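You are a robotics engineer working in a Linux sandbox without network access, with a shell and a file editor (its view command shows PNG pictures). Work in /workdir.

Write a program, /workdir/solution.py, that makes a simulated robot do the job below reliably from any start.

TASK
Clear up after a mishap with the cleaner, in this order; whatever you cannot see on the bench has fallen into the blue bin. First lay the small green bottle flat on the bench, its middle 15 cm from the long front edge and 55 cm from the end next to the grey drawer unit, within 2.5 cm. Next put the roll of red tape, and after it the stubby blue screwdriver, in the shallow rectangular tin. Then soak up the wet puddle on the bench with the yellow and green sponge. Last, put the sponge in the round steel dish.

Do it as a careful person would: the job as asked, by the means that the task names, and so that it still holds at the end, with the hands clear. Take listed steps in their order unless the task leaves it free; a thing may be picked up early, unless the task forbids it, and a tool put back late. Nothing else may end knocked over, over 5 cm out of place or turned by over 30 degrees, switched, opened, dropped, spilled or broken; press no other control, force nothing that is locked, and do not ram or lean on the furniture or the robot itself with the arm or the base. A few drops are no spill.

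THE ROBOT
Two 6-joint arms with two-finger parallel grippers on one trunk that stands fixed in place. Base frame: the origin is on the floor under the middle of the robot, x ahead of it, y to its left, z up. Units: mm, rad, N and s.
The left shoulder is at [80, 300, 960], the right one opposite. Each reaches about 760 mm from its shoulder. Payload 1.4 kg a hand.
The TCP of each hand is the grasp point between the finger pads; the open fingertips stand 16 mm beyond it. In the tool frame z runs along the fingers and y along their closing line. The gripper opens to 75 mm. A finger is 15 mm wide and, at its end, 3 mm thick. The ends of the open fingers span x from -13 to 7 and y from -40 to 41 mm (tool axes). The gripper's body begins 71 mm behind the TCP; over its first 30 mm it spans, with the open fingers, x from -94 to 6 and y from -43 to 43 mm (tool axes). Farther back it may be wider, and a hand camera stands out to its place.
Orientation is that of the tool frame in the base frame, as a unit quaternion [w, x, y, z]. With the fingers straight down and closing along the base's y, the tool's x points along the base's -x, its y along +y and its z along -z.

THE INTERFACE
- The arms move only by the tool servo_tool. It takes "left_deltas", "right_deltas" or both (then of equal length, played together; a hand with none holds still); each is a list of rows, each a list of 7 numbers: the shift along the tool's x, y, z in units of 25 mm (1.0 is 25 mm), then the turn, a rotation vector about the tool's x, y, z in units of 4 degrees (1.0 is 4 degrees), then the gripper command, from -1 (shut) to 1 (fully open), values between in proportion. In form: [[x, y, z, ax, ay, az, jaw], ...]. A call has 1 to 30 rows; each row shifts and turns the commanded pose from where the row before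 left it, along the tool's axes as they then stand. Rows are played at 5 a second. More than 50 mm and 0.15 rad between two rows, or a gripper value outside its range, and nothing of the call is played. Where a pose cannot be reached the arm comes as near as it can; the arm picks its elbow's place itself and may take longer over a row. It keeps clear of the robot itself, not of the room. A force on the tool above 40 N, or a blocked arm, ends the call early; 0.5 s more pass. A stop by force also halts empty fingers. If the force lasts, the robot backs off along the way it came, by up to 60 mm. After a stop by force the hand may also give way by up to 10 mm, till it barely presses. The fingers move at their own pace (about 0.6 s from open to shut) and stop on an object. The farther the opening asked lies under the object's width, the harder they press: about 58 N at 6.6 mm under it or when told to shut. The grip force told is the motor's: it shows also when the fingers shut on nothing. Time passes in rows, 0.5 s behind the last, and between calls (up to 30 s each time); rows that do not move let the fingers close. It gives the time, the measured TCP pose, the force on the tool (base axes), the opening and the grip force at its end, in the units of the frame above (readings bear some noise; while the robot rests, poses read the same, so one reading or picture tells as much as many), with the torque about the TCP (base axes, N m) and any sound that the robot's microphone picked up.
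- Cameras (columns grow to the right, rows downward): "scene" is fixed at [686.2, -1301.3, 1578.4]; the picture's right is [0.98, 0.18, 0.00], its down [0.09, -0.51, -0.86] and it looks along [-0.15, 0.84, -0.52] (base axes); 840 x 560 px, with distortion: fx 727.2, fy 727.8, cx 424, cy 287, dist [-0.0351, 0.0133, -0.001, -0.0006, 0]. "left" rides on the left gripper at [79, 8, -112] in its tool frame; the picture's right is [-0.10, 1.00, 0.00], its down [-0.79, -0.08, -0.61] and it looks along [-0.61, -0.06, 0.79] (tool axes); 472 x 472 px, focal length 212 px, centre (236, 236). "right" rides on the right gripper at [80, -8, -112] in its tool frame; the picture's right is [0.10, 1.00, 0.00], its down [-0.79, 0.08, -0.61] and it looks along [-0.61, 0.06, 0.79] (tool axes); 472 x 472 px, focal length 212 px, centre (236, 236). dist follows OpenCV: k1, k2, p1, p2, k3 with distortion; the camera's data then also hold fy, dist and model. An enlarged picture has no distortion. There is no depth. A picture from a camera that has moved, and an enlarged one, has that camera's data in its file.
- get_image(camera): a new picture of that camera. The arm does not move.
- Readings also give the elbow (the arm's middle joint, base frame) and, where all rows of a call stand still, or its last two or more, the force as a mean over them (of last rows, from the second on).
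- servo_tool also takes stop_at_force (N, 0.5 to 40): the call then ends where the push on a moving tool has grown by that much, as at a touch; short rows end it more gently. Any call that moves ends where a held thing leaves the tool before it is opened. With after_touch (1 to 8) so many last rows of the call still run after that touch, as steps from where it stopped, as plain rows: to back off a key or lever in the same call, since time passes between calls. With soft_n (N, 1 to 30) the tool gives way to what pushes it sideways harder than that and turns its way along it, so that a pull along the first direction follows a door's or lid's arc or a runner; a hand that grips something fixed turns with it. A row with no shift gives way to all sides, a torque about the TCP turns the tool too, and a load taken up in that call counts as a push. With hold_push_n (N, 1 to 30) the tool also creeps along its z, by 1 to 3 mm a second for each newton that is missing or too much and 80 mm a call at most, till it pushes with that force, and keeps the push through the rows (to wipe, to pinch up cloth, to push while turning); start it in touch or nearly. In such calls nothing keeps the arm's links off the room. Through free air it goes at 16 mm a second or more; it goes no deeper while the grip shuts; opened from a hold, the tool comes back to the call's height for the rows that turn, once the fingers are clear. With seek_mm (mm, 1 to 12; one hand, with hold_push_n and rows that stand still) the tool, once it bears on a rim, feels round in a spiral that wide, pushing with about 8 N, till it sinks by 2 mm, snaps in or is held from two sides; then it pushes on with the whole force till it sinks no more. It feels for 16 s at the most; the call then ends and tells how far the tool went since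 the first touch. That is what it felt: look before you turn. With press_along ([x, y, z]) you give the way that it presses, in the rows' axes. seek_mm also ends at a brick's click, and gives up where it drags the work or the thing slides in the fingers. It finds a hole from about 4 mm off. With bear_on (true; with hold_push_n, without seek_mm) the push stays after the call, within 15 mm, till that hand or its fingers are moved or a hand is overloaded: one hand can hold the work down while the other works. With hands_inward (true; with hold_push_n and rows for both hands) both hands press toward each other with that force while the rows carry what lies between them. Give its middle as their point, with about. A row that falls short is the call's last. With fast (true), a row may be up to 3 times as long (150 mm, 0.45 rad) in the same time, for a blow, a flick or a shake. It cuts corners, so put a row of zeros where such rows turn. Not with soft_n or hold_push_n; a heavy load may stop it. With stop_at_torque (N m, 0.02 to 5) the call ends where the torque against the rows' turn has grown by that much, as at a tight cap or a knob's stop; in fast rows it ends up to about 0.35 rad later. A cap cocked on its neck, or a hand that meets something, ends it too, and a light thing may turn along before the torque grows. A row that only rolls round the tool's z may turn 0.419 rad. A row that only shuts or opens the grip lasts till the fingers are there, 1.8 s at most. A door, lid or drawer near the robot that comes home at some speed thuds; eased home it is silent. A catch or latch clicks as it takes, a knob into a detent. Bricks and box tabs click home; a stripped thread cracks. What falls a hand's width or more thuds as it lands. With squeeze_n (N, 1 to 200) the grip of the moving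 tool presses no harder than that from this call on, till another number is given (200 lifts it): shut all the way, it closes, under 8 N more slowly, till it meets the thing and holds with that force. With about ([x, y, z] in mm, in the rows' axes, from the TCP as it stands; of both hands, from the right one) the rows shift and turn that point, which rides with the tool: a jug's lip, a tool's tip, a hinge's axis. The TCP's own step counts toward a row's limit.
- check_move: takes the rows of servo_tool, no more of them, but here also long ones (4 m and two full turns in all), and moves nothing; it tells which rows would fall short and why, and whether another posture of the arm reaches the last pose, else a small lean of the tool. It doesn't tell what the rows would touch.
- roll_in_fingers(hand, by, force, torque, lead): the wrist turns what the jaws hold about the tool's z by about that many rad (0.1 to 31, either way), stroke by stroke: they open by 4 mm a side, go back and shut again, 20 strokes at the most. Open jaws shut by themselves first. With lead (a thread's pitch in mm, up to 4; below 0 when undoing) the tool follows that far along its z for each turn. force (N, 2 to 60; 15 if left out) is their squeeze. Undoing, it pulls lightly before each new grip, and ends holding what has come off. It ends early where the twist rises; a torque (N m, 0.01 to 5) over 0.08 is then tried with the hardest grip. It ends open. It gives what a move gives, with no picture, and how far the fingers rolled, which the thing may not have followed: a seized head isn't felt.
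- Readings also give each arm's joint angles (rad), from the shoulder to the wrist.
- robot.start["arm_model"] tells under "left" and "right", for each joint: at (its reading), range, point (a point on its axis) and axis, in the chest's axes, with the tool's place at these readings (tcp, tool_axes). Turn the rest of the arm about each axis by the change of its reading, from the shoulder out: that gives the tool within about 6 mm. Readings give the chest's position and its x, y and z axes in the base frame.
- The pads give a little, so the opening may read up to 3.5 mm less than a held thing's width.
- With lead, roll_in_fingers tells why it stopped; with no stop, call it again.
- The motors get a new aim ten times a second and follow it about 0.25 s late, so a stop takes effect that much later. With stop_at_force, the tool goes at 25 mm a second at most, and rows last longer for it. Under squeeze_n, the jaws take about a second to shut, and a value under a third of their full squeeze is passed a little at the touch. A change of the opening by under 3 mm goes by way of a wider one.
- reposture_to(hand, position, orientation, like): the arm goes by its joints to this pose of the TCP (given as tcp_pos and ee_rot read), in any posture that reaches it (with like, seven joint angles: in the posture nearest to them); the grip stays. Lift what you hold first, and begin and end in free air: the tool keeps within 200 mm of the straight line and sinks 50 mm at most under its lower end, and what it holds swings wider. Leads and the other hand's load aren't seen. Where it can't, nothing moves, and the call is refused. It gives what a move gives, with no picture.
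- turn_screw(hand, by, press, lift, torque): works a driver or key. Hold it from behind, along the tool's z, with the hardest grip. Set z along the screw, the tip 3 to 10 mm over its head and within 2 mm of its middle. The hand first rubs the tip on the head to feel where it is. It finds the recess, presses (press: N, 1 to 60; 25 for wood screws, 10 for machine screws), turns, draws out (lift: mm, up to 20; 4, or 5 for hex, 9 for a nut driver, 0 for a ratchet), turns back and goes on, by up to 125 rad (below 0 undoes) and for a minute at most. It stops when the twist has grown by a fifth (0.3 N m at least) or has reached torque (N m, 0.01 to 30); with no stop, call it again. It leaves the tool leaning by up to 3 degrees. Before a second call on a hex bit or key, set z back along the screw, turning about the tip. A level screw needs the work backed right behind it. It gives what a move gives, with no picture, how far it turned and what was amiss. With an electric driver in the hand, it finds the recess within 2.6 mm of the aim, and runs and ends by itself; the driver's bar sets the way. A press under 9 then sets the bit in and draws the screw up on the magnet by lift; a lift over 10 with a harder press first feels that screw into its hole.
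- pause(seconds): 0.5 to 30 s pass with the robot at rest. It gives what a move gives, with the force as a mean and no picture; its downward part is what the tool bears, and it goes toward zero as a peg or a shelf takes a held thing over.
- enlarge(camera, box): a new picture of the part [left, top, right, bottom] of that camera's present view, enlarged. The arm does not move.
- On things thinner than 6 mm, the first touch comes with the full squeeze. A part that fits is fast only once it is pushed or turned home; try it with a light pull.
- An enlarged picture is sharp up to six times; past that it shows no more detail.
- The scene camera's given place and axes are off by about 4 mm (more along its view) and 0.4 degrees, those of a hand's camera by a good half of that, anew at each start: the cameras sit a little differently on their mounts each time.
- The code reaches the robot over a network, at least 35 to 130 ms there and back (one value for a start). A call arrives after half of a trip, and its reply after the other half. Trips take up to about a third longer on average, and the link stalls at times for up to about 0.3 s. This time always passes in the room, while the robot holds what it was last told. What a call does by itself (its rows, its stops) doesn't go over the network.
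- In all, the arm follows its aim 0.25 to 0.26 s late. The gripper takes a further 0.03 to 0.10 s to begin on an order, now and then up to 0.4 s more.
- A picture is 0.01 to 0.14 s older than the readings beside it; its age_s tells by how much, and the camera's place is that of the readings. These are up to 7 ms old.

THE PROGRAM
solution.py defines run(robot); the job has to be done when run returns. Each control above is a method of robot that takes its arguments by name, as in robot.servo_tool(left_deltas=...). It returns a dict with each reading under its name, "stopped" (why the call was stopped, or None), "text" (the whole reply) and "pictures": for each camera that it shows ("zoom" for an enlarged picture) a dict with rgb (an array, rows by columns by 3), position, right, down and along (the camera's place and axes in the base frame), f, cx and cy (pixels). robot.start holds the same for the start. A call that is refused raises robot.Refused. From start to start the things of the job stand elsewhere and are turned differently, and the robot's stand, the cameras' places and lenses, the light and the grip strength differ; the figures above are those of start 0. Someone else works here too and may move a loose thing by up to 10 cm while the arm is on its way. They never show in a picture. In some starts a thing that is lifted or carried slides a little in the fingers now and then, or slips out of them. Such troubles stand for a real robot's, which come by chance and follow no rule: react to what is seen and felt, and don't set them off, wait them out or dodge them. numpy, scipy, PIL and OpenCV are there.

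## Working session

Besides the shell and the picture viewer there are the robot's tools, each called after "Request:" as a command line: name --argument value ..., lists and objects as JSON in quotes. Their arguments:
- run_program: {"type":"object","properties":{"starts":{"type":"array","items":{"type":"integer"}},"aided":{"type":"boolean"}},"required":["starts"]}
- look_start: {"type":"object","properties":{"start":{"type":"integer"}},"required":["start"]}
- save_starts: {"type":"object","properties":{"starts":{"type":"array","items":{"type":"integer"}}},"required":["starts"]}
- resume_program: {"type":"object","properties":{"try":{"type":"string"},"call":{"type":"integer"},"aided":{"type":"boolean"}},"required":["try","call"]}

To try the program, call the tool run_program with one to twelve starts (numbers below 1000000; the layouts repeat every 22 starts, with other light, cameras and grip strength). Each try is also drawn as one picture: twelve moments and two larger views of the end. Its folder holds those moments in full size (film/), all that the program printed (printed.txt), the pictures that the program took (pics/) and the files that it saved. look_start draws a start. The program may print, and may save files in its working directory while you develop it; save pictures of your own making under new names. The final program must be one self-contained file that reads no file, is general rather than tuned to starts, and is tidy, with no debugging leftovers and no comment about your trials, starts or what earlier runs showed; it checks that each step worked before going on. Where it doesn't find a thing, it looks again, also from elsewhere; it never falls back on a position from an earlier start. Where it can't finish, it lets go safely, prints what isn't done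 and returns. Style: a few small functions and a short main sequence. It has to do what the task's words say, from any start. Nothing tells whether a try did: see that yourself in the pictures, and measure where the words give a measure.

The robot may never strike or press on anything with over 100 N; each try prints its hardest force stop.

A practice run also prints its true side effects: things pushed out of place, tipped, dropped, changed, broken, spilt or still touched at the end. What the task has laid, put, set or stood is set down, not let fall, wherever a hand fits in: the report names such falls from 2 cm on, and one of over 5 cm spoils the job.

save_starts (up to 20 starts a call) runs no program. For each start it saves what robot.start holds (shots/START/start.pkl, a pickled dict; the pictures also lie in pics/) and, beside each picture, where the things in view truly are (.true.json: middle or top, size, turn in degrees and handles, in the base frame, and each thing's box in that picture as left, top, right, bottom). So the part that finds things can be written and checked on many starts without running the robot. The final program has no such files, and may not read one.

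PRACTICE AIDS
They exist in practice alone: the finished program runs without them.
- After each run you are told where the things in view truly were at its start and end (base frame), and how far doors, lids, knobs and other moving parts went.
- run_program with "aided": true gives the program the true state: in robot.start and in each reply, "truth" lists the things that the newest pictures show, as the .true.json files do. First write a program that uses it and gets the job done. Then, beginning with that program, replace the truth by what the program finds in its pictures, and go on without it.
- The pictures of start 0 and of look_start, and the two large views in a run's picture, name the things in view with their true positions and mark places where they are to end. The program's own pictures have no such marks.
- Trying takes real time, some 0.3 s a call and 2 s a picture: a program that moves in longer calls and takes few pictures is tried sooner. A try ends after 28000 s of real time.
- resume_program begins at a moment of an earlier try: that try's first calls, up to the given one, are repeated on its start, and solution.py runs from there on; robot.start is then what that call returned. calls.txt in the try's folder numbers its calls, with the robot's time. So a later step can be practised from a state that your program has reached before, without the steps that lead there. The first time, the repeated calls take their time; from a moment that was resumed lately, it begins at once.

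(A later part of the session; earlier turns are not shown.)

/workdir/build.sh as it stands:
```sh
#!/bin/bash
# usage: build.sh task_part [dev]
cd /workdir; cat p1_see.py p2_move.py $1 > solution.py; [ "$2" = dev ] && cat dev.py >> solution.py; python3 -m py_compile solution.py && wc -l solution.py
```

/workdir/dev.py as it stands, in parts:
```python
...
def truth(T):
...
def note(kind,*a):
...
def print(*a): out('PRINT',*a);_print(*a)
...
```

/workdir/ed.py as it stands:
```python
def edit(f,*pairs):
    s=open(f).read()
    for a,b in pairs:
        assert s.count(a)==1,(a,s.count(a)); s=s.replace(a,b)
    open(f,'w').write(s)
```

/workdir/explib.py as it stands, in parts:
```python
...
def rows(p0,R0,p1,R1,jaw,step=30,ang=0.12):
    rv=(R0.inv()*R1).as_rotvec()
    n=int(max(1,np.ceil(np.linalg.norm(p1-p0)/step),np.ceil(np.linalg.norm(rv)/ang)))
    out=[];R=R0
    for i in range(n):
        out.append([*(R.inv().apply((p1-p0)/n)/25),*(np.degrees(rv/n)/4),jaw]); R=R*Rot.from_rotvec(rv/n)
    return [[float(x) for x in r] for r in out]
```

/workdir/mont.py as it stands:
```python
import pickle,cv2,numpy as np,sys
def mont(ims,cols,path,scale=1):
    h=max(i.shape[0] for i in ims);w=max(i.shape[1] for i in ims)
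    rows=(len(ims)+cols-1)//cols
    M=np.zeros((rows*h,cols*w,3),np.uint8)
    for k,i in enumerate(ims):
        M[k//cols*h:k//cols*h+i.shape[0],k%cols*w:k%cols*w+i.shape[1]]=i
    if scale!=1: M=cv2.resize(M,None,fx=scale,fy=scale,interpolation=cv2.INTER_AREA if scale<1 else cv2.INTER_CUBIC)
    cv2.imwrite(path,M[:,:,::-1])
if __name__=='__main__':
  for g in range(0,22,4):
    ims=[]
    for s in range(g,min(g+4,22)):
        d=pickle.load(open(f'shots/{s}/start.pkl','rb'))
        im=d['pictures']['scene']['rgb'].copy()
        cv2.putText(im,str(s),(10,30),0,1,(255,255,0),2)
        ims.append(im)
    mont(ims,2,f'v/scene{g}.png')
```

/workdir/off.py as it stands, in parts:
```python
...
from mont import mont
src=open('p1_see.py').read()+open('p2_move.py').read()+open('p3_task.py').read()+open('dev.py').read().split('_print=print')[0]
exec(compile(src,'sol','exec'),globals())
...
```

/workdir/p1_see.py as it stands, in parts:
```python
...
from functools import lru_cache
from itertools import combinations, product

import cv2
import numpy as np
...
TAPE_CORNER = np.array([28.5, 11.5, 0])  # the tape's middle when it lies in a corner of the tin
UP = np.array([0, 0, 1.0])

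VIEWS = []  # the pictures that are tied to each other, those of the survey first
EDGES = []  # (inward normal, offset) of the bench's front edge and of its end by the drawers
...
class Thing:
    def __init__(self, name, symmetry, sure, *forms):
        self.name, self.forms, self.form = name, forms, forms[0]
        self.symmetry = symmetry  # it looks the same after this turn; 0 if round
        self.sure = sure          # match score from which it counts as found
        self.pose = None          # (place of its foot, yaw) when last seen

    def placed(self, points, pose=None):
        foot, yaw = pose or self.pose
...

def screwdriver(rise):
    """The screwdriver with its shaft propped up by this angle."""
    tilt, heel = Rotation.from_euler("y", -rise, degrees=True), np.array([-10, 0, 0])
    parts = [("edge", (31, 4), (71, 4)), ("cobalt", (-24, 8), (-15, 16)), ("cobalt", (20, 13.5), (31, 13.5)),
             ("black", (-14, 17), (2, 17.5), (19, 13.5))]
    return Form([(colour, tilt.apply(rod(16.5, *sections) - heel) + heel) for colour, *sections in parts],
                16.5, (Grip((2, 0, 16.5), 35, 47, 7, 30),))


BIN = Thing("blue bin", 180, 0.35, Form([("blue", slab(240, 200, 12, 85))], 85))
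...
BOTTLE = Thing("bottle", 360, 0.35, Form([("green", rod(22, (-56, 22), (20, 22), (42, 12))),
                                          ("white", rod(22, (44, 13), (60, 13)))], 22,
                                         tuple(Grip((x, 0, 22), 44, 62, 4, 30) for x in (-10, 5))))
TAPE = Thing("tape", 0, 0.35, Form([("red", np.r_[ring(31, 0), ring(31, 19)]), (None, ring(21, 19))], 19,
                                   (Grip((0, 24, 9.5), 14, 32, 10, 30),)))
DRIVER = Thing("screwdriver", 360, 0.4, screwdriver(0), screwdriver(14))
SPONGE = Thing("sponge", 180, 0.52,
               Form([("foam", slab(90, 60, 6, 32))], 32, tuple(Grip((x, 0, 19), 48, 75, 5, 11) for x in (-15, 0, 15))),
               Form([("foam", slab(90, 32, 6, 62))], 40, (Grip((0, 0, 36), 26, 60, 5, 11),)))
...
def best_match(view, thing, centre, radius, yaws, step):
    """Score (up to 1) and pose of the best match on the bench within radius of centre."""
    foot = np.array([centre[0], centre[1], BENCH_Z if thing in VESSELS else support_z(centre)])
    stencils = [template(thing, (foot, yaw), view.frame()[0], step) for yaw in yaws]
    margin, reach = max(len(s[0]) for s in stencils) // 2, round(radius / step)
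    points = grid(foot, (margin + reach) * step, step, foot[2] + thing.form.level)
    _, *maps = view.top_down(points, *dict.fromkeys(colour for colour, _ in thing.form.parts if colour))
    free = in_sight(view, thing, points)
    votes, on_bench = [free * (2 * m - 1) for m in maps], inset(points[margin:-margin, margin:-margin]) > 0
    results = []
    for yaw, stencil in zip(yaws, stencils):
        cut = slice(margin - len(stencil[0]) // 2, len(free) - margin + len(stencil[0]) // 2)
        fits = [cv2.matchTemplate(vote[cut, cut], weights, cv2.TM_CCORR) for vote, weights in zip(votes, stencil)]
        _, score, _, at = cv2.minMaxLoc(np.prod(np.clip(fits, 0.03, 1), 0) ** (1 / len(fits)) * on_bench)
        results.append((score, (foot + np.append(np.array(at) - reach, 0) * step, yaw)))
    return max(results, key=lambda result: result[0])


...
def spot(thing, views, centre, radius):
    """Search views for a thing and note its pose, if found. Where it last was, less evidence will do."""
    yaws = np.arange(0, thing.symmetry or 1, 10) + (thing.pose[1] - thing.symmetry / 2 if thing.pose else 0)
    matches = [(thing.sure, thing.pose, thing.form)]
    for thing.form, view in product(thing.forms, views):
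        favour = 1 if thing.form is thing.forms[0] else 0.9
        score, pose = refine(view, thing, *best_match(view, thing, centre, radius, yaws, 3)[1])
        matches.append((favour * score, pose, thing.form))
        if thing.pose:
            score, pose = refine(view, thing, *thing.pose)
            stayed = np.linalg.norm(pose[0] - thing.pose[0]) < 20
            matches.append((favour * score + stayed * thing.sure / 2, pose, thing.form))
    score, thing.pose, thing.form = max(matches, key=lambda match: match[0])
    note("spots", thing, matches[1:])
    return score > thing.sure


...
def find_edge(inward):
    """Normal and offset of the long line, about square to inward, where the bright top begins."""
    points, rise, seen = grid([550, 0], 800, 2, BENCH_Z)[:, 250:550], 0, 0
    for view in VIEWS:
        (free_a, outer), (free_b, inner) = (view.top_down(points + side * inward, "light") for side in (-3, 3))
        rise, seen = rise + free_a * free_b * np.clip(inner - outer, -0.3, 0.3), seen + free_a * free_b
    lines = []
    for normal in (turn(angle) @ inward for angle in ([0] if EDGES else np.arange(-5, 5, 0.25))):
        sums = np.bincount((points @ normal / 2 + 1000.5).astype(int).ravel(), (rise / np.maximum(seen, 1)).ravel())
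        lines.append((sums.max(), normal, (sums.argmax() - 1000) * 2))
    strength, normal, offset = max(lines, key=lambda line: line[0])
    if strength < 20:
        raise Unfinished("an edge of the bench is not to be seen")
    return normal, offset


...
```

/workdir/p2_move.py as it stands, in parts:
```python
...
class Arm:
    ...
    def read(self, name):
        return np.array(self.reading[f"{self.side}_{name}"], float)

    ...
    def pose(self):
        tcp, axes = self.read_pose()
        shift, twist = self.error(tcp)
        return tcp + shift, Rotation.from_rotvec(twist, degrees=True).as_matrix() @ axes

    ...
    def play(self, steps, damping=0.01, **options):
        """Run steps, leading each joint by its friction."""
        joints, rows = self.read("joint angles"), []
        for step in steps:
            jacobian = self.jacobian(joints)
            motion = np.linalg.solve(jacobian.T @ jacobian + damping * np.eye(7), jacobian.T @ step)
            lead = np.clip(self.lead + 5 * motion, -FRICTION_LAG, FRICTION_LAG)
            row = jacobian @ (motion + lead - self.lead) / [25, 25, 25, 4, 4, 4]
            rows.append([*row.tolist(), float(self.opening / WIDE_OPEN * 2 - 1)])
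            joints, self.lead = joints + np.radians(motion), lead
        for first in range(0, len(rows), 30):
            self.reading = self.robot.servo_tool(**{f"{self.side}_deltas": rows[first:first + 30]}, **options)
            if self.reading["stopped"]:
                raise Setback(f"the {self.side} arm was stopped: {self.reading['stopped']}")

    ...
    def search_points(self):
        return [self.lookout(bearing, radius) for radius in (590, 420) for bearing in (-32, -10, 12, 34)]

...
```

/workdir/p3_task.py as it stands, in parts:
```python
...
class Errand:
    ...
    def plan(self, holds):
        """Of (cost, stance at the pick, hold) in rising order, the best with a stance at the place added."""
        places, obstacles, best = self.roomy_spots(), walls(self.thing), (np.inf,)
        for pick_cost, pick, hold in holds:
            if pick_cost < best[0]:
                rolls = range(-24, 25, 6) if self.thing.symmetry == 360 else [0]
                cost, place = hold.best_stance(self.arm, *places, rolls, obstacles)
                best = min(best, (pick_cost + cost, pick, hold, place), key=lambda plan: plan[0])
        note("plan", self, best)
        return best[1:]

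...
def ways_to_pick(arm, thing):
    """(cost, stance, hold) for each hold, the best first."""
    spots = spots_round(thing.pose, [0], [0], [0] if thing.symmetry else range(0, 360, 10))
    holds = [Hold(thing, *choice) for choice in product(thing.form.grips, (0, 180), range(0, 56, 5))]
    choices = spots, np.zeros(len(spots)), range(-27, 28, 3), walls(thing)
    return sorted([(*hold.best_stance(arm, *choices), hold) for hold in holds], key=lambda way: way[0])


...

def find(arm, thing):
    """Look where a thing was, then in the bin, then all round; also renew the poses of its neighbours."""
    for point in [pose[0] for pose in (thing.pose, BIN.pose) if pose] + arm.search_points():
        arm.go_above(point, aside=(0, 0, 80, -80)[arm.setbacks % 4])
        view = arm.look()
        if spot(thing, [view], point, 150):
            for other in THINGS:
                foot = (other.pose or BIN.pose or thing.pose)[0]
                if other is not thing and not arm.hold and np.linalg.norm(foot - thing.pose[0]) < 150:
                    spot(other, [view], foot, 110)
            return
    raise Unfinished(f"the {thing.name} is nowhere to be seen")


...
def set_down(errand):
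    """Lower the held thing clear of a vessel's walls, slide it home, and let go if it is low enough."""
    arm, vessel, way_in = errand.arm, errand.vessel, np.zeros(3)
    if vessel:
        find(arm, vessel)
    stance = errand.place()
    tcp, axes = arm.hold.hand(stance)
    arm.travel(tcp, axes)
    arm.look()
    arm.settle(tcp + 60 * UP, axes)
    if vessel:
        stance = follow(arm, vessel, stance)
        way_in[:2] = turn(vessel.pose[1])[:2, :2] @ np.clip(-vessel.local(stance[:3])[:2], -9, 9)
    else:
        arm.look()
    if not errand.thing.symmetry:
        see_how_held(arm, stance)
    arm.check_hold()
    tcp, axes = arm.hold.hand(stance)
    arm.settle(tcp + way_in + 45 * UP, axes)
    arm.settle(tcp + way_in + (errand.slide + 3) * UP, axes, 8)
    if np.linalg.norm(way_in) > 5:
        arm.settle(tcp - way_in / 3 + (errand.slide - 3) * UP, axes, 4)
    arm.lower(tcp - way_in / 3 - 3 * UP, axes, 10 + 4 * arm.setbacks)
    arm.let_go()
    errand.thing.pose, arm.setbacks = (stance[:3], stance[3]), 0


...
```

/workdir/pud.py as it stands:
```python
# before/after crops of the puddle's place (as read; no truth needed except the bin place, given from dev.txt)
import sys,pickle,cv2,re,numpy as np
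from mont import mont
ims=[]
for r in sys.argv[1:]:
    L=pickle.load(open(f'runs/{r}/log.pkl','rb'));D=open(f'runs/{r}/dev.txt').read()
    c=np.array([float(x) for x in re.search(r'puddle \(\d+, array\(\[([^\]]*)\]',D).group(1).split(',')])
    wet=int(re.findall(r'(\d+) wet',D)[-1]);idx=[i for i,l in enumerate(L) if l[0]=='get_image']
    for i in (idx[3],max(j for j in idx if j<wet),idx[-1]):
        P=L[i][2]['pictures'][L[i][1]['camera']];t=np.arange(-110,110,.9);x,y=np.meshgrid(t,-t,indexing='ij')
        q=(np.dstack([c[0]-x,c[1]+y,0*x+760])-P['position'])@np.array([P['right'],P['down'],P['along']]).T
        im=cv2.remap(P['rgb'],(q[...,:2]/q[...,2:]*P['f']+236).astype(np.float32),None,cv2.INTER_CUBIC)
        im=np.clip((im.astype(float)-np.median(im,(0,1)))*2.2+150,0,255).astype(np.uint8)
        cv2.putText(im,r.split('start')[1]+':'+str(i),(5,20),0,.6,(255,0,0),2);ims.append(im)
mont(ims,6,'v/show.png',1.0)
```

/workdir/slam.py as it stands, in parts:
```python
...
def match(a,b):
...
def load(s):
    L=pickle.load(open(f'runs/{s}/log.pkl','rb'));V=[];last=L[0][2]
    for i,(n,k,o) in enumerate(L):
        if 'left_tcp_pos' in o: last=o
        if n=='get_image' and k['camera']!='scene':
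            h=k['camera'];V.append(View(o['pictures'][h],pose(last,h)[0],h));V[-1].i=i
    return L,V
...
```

```bash
cd /workdir && export OMP_NUM_THREADS=1 OPENBLAS_NUM_THREADS=1 && cat > t30.py <<'E'
from off import *
for run in sorted(glob.glob(sys.argv[1])):
    if not os.path.exists(f'{run}/log.pkl'):continue
    L=pickle.load(open(f'{run}/log.pkl','rb'));seg={};res=[]
    for i,(n,k,o) in enumerate(L):
        if n!='servo_tool':continue
        if o.get('stopped'): res.append(f'STOP{i} '+str(o['stopped'])[:60])
        h='left' if 'left_deltas' in k else 'right';shut=k[h+'_deltas'][-1][6]==-1
        T=truth(o.get('truth') or []);p=np.array(o[h+'_tcp_pos']);A=Rotation.from_quat(np.roll(o[h+'_ee_rot'],-1)).as_matrix()
        if shut:
            c=[(np.linalg.norm(T[t][0]-p),t) for t in (BOTTLE,TAPE,DRIVER,SPONGE) if t in T]
            if c and min(c,key=lambda x:x[0])[0]<45:
                t=min(c,key=lambda x:x[0])[1];seg.setdefault('t',t)
                if t is seg['t'] and p[2]>815: seg.setdefault('p',[]).append((i,(T[t][0]-p)@A))
        elif seg:
            if len(seg.get('p',[]))>1:
                P=np.array([q for _,q in seg['p']]);d=np.diff(P,axis=0);j=np.linalg.norm(d,axis=1).argmax()
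                res.append('%s %s@%d'%(seg['t'].name[:3],d[j].round().astype(int),seg['p'][j+1][0]))
            seg={}
    print(run[5:],' '.join(res))
E
python3 t30.py 'runs/01[3-6]_*'
```

```text
013_start0 spo [2 2 0]@33 bot [ 1 -2  1]@61 tap [-1 -3  1]@98 scr [ -5  -2 -10]@160 spo [ 3 -3  1]@202
013_start16 spo [ -7 -13  -2]@36 bot [1 2 2]@70 tap [-1  3 -1]@110 scr [ -4   3 -10]@136 spo [-11  15   2]@174
013_start22 spo [0 3 0]@47 bot [2 2 1]@82 tap [-3  1  2]@114 scr [-4 -2 -4]@187 spo [ 3 -2 -1]@227
013_start7 spo [-2 -4 -2]@32 bot [ 4 -2  1]@70 tap [ 1 -3 -2]@101 scr [ -6   3 -15]@148 spo [-4  6 -1]@178
013_start9 spo [-4 -1  6]@27 bot [ 2 -6  4]@55 tap [-10  -5   3]@84 scr [ 4  6 -3]@116 spo [-6 15 -2]@148
014_start38 spo [ -7 -17  -1]@32 bot [-2  1  0]@61 tap [ 2 -4  0]@97 scr [-1 -5  4]@135
014_start44 spo [ 0  3 -1]@101 bot [ 1 -3  0]@133 tap [1 2 2]@179 scr [ -8  -1 -10]@219 spo [ 3 -5  0]@260
014_start47 spo [1 7 0]@29 bot [  3 -10   4]@58 tap [ 5  9 -2]@91 scr [-12  -4   8]@131 spo [-2 -9 -1]@166
014_start49 spo [-4 -3  4]@27 bot [ 11 -20   5]@53 tap [-15   2   4]@104 scr [16 11 -8]@135 spo [-4 10 -2]@172
014_start54 spo [ 1  4 -1]@33 bot [  6 -16   8]@62 tap [-7  1  2]@95 scr [13  5 -9]@130 spo [3 0 1]@203
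014_start66 spo [-1  2 -1]@67 bot [ 1  3 -1]@108 tap [ 2 -3  0]@131 tap [ 0 -4 -1]@180 scr [-10  -2 -12]@218 spo [ 2 -4 -1]@256
015_start38 spo [ -7 -15   0]@30 bot [2 3 0]@63 tap [ 1 -3  0]@93 scr [ 0  2 -9]@126 spo [-7 19  2]@173
015_start50 spo [-2  0 -2]@28
015_start52 spo [-3  1 -1]@36 bot [ 1 -8  1]@73 tap [ 9  8 -4]@103 scr [  8   6 -11]@134 spo [ 0  2 -1]@192
015_start55 
015_start56 spo [ 0 14  1]@29 bot [ 0 -7  3]@57 tap [3 9 0]@103 scr [ -1 -10  11]@147 spo [  2 -15  -1]@189
015_start57 spo [-5 -8  2]@28 bot [ 0  5 -3]@57 tap [ 2 -5  1]@89 scr [-4 -6 -9]@126 spo [-1  8 -1]@164
015_start88 spo [1 3 0]@54 bot [ 0 -4  1]@98 tap [ 0 -3  0]@130 scr [-4 -2 -5]@160 spo [ 1 -4  0]@228
016_start1 spo [ -4 -16   0]@34 bot [  7 -16   5]@65 tap [-17  -1   5]@104 scr [15 11  2]@137 spo [-3 15 -2]@204
016_start14 spo [ 0 -5 -3]@34 bot [  5 -15   2]@65 tap [-8  1  1]@104 scr [11  4 -9]@137 spo [-3  8  0]@170
016_start15 spo [0 0 2]@30 bot [ 1 -8  3]@61 tap [ 3  4 -3]@97 scr [-6  3 -7]@127 spo [-2  3 -3]@165
016_start2 spo [-3 -8  2]@36 bot [  3 -18  11]@66 tap [13  7 -4]@99 scr [-3  6 -6]@152 spo [ 0  8 -3]@209
016_start4 spo [ -3 -16  -2]@31 bot [ 3  4 -2]@60 tap [ 2 -1 -1]@84 scr [ -3   1 -13]@115 spo [ 1 13 -2]@149
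016_start50 spo [-3  1 -1]@27 bot [ 0  3 -2]@60 tap [3 1 0]@97 scr [-1  2 -6]@122 spo [ 0 -2  0]@179
016_start55 
```

```bash
cd /workdir && export OMP_NUM_THREADS=1 OPENBLAS_NUM_THREADS=1 && cat > e1.py <<'E'
from ed import edit
edit('p1_see.py',
('''        self.pose = None          # (place of its foot, yaw) when last seen
''','''        self.pose = None          # (place of its foot, yaw) when last seen
        self.glimpse = None       # place of a doubtful match in the last search
'''),
('''def screwdriver(rise):
    """The screwdriver with its shaft propped up by this angle."""''','''def screwdriver(rise, blue):
    """The screwdriver with its shaft propped up by this angle."""'''),
('''("cobalt", (-24, 8), (-15, 16)), ("cobalt", (20, 13.5), (31, 13.5)),''','''(blue, (-24, 8), (-15, 16)), (blue, (20, 13.5), (31, 13.5)),'''),
('screwdriver(0), screwdriver(14))','screwdriver(0, "cobalt"), screwdriver(14, "blue"))'),
('''    matches = [(thing.sure, thing.pose, thing.form)]
''','''    last, matches = (thing.sure, thing.pose, thing.form), []
'''),
('''pose[0] - thing.pose[0]) < 20
            matches.append((favour * score + stayed * thing.sure / 2, pose, thing.form))
    score, thing.pose, thing.form = max(matches, key=lambda match: match[0])
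    note("spots", thing, matches[1:])
    return score > thing.sure
''','''pose[0] - thing.pose[0]) < 28
            matches.append((favour * score + 0.55 * stayed * thing.sure, pose, thing.form))
    note("spots", thing, matches)
    best = score, (foot, _), _ = max(matches, key=first)
    _, thing.pose, thing.form = max(last, best, key=first)
    thing.glimpse = foot if 0.6 < score / thing.sure <= 1 else None
    return score > thing.sure
'''),
('max(results, key=lambda result: result[0])','max(results, key=first)'),
('max(lines, key=lambda line: line[0])','max(lines, key=first)'),
('from itertools import combinations, product\n','from itertools import combinations, product\nfrom operator import itemgetter\n'),
('UP = np.array([0, 0, 1.0])\n','UP = np.array([0, 0, 1.0])\nfirst = itemgetter(0)\n'),
)
edit('p2_move.py',('''        for first in range(0, len(rows), 30):
            self.reading = self.robot.servo_tool(**{f"{self.side}_deltas": rows[first:first + 30]}, **options)''','''        for k in range(0, len(rows), 30):
            self.reading = self.robot.servo_tool(**{f"{self.side}_deltas": rows[k:k + 30]}, **options)'''))
edit('p3_task.py',
('key=lambda plan: plan[0]','key=first'),('key=lambda way: way[0]','key=first'),('key=lambda match: match[0]','key=first'),
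('''def find(arm, thing):
    """Look where a thing was, then in the bin, then all round; also renew the poses of its neighbours."""
    for point in [pose[0] for pose in (thing.pose, BIN.pose) if pose] + arm.search_points():
''','''def places_to_look(arm, thing):
    """Where a thing was, then the bin, then all round; a doubtful match is followed up at once."""
    for point in [pose[0] for pose in (thing.pose, BIN.pose) if pose] + arm.search_points():
        if thing.glimpse is not None:
            yield thing.glimpse
        yield point


def find(arm, thing):
    """Look till the thing is found, and renew the poses of its neighbours too."""
    for point in places_to_look(arm, thing):
'''),
('10 + 4 * arm.setbacks','12 + 7 * arm.setbacks'),
)
E
python3 e1.py && ./build.sh p3_task.py dev && python3 pud.py 015_start88 015_start52 015_start56 015_start57 016_start50 016_start1 016_start2 016_start4 016_start14 016_start15
```

```text
1154 solution.py
```

View /workdir/v/show.png

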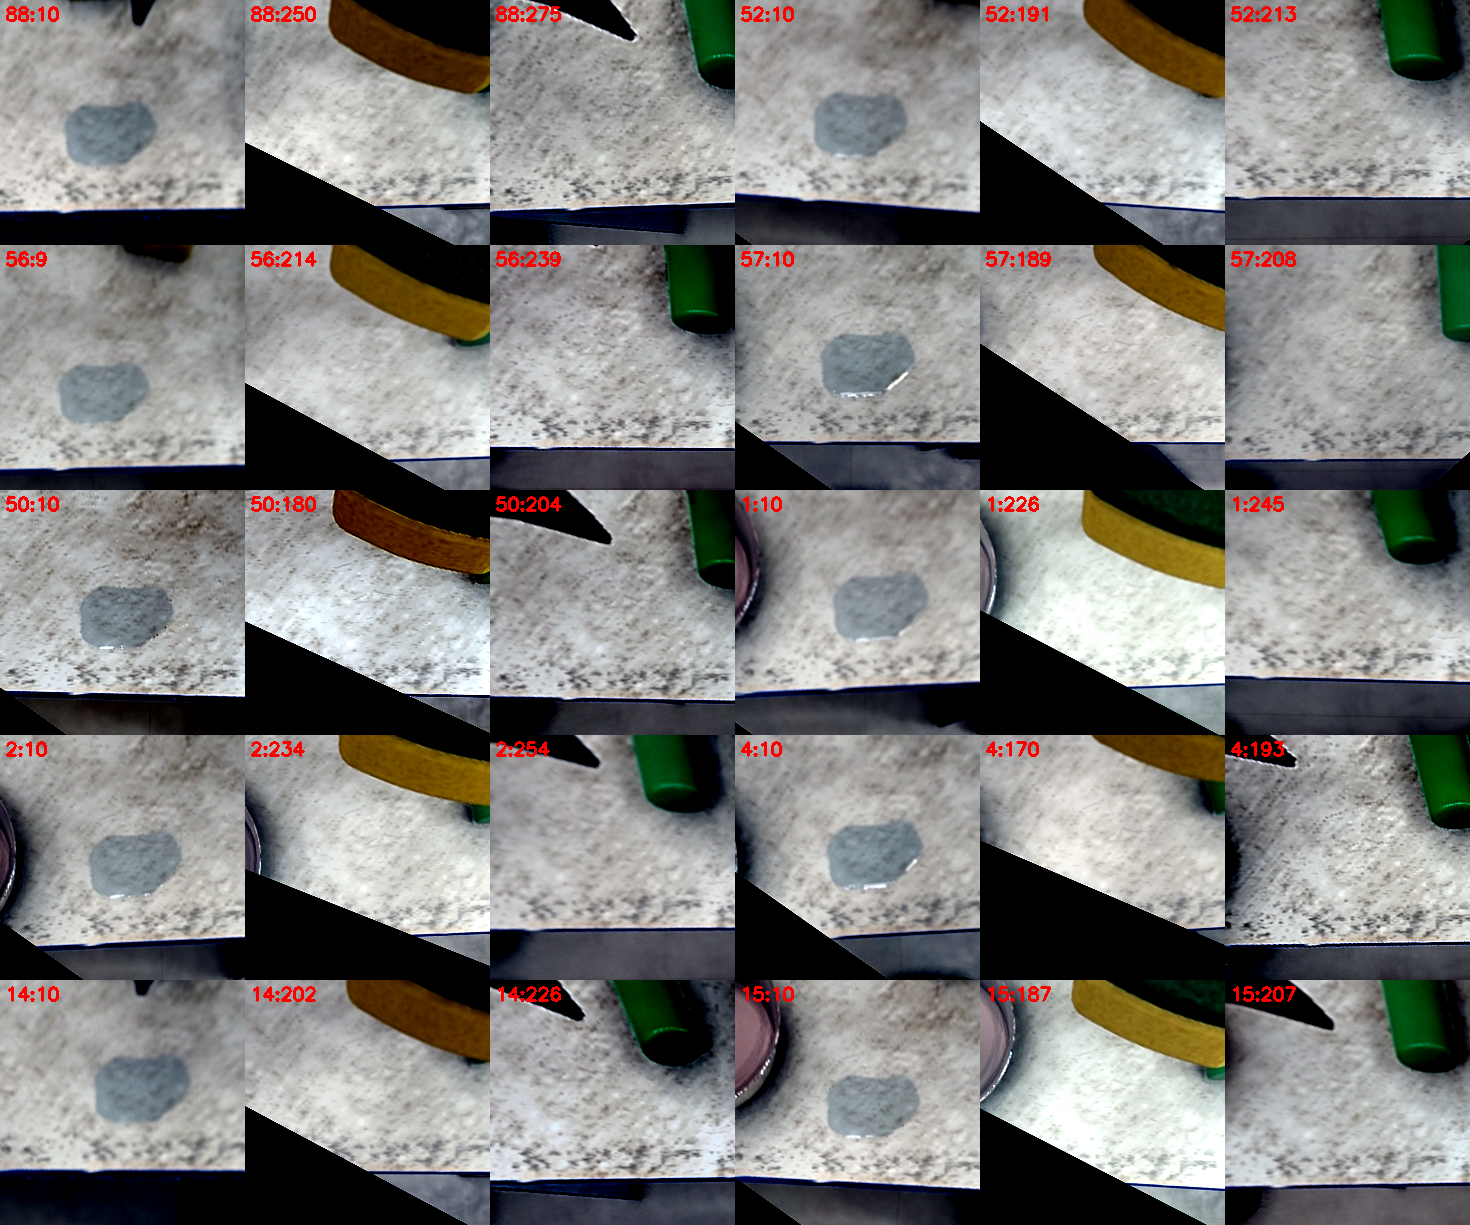

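```bash
cd /workdir && export OMP_NUM_THREADS=1 OPENBLAS_NUM_THREADS=1 && cat > pud3.py <<'E'
# pre-wipe (2 views) and final view round the bottle's base, with the pictures' corrected poses
import sys,pickle,cv2,re,numpy as np
from mont import mont
ims=[]
for r in sys.argv[1:]:
    L=pickle.load(open(f'runs/{r}/log.pkl','rb'));D=open(f'runs/{r}/dev.txt').read();ERR=pickle.load(open(f'runs/{r}/errs.pkl','rb'))[0]
    n,g=re.findall(r'(\d+) puddle .*goal \[([^\]]*)\]',D)[-1];c=np.array(g.split(),float)+[-35,45,0]
    idx=[i for i,l in enumerate(L) if l[0]=='get_image'];pre=[j for j in idx if j<=int(n)][-2:]
    wet=int(re.findall(r'(\d+) wet',D)[-1]);post=[j for j in idx if j<=wet][-2:]
    for i in (*pre,post[0],idx[-1]):
        h=L[i][1]['camera'];P=L[i][2]['pictures'][h];t=np.arange(-90,90,.52);x,y=np.meshgrid(t,-t,indexing='ij')
        tcp=np.array([o for _,_,o in L[:i+1] if h+'_tcp_pos' in o][-1][h+'_tcp_pos']);e=ERR[i];tw=cv2.Rodrigues(np.radians(e[3:]))[0]
        eye=tcp+e[:3]+tw@(P['position']-tcp);A=np.array([P['right'],P['down'],P['along']])@tw.T
        q=(np.dstack([c[0]-x,c[1]+y,0*x+760])-eye)@A.T
        im=cv2.remap(P['rgb'],(q[...,:2]/q[...,2:]*P['f']+235.5).astype(np.float32),None,cv2.INTER_CUBIC)
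        im=np.clip((im.astype(float)-np.median(im,(0,1)))*1.6+170,0,255).astype(np.uint8)
        cv2.putText(im,r.split('start')[1]+':'+str(i),(5,20),0,.6,(255,0,0),2);ims.append(im)
mont(ims,4,'v/show.png',1.0)
E
python3 pud3.py 015_start52 016_start1 016_start14 016_start4; grep -h " dab \| wet \| puddle " runs/016_start{1,14,4}/dev.txt | cut -c1-170
```

```text
 14 puddle (922, array([454.2, 122.1, 760. ]), array([54, 80,  0])) goal (array([532.2,  37.7, 760. ]), np.float64(-0.25)) true [530.  30. 802.]
184 puddle (1051, array([461.5, 116.2, 760. ]), array([86, 84,  0])) goal (array([532.2,  37.7, 760. ]), np.float64(-0.25)) true [530.  30. 802.]
205 dab [448.9 124.4 760.   20.    0. ] room 52 148 of 351 least depth 11
209 dab [472.5  94.7 760.   20.    0. ] room 17 123 of 203 least depth 11
212 dab [440.  140.3 760.   20.    0. ] room 39 57 of 80 least depth 11
215 dab [521.7  99.8 760.   20.    0. ] room 8 20 of 23 least depth 11
218 dab [457.7  82.9 760.   20.    0. ] room 13 3 of 3 least depth 11
228 wet 0
 14 puddle (898, array([501.3, 123.1, 760. ]), array([52, 78,  0])) goal (array([580.,  38., 760.]), np.float64(0.0)) true [580.  30. 802.]
157 puddle (1065, array([507.2, 116.3, 760. ]), array([84, 82,  0])) goal (array([580.,  38., 760.]), np.float64(0.0)) true [580.  30. 802.]
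171 dab [495.4 131.1 760.   20.    0. ] room 46 156 of 355 least depth -2
174 dab [514.4  96.5 760.   20.    0. ] room 8 151 of 199 least depth -2
177 dab [474.6 161.9 760.   20.    0. ] room 82 28 of 48 least depth -2
181 dab [488.  125.2 760.   20.    0. ] room 45 12 of 20 least depth -2
184 dab [498.5  87.6 760.   20.    0. ] room 8 8 of 8 least depth -2
193 wet 9
195 dab [503.   90.7 760.   20.    0. ] room 9 2 of 3 least depth -7
204 wet 0
 14 puddle (904, array([400.6, 171.8, 760. ]), array([52, 80,  0])) goal (array([478.,  86., 760.]), np.float64(0.0)) true [480.  80. 802.]
136 puddle (1078, array([406.7, 165.8, 760. ]), array([86, 84,  0])) goal (array([478.,  86., 760.]), np.float64(0.0)) true [480.  80. 802.]
150 dab [395.9 177.9 760.   20.    0. ] room 53 159 of 360 least depth 8
153 dab [411.1 145.1 760.   20.    0. ] room 18 130 of 201 least depth 8
156 dab [385.2 189.9 760.   20.    0. ] room 48 41 of 71 least depth 8
159 dab [460.3 150.2 760.   20.    0. ] room 8 26 of 30 least depth 8
162 dab [396.2 133.3 760.   20.    0. ] room 15 4 of 4 least depth 8
172 wet 0Traceback (most recent call last):
  File "/workdir/pud3.py", line 7, in <module>
    n,g=re.findall(r'(\d+) puddle .*goal \[([^\]]*)\]',D)[-1];c=np.array(g.split(),float)+[-35,45,0]
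        ~~~~~~~~~~~~~~~~~~~~~~~~~~~~~~~~~~~~~~~~~~~~~~~~~^^^^
IndexError: list index out of range
```

View /workdir/v/show.png

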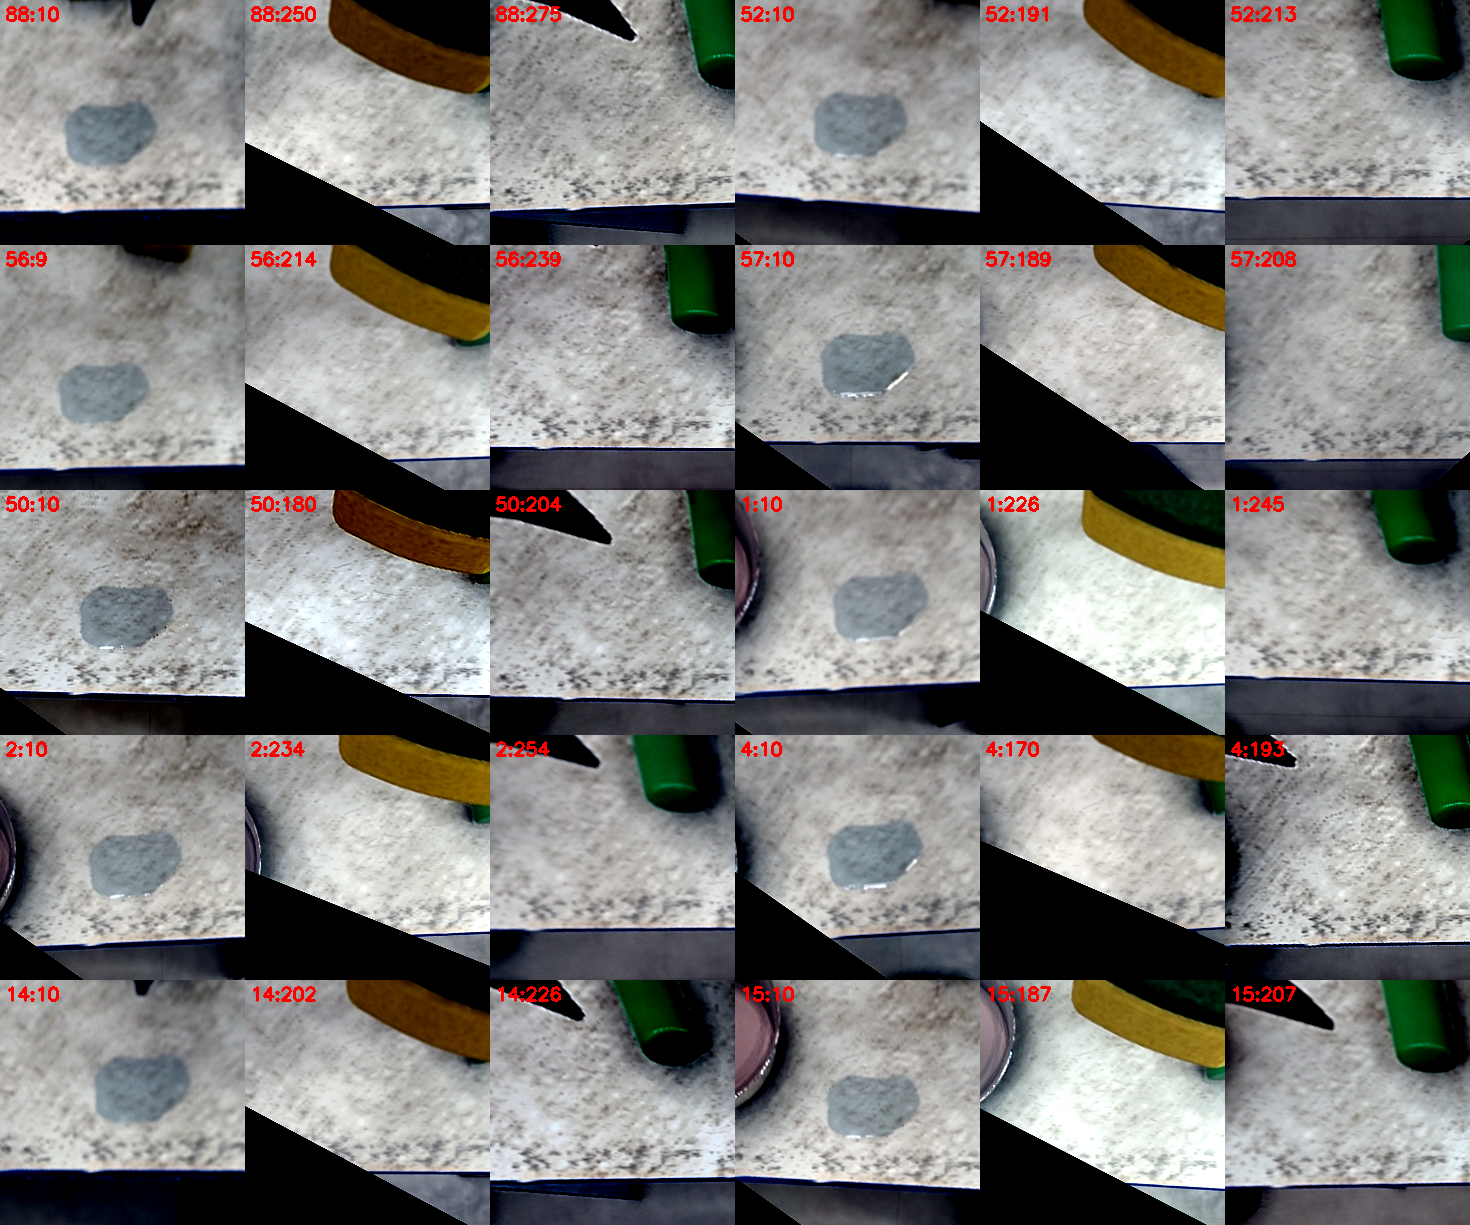

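```bash
cd /workdir && export OMP_NUM_THREADS=1 OPENBLAS_NUM_THREADS=1 && sed -i 's/goal \\\[(\[^\\\]\]\*)\\\]/goal \\(array\\(\\[([^\\]]*)\\]/; s/g.split()/g.split(",")/' pud3.py && grep -n findall pud3.py | head -1 && python3 pud3.py 015_start52 016_start1 016_start14 016_start4
```

```text
7:    n,g=re.findall(r'(\d+) puddle .*goal \(array\(\[([^\]]*)\]',D)[-1];c=np.array(g.split(","),float)+[-35,45,0]
```

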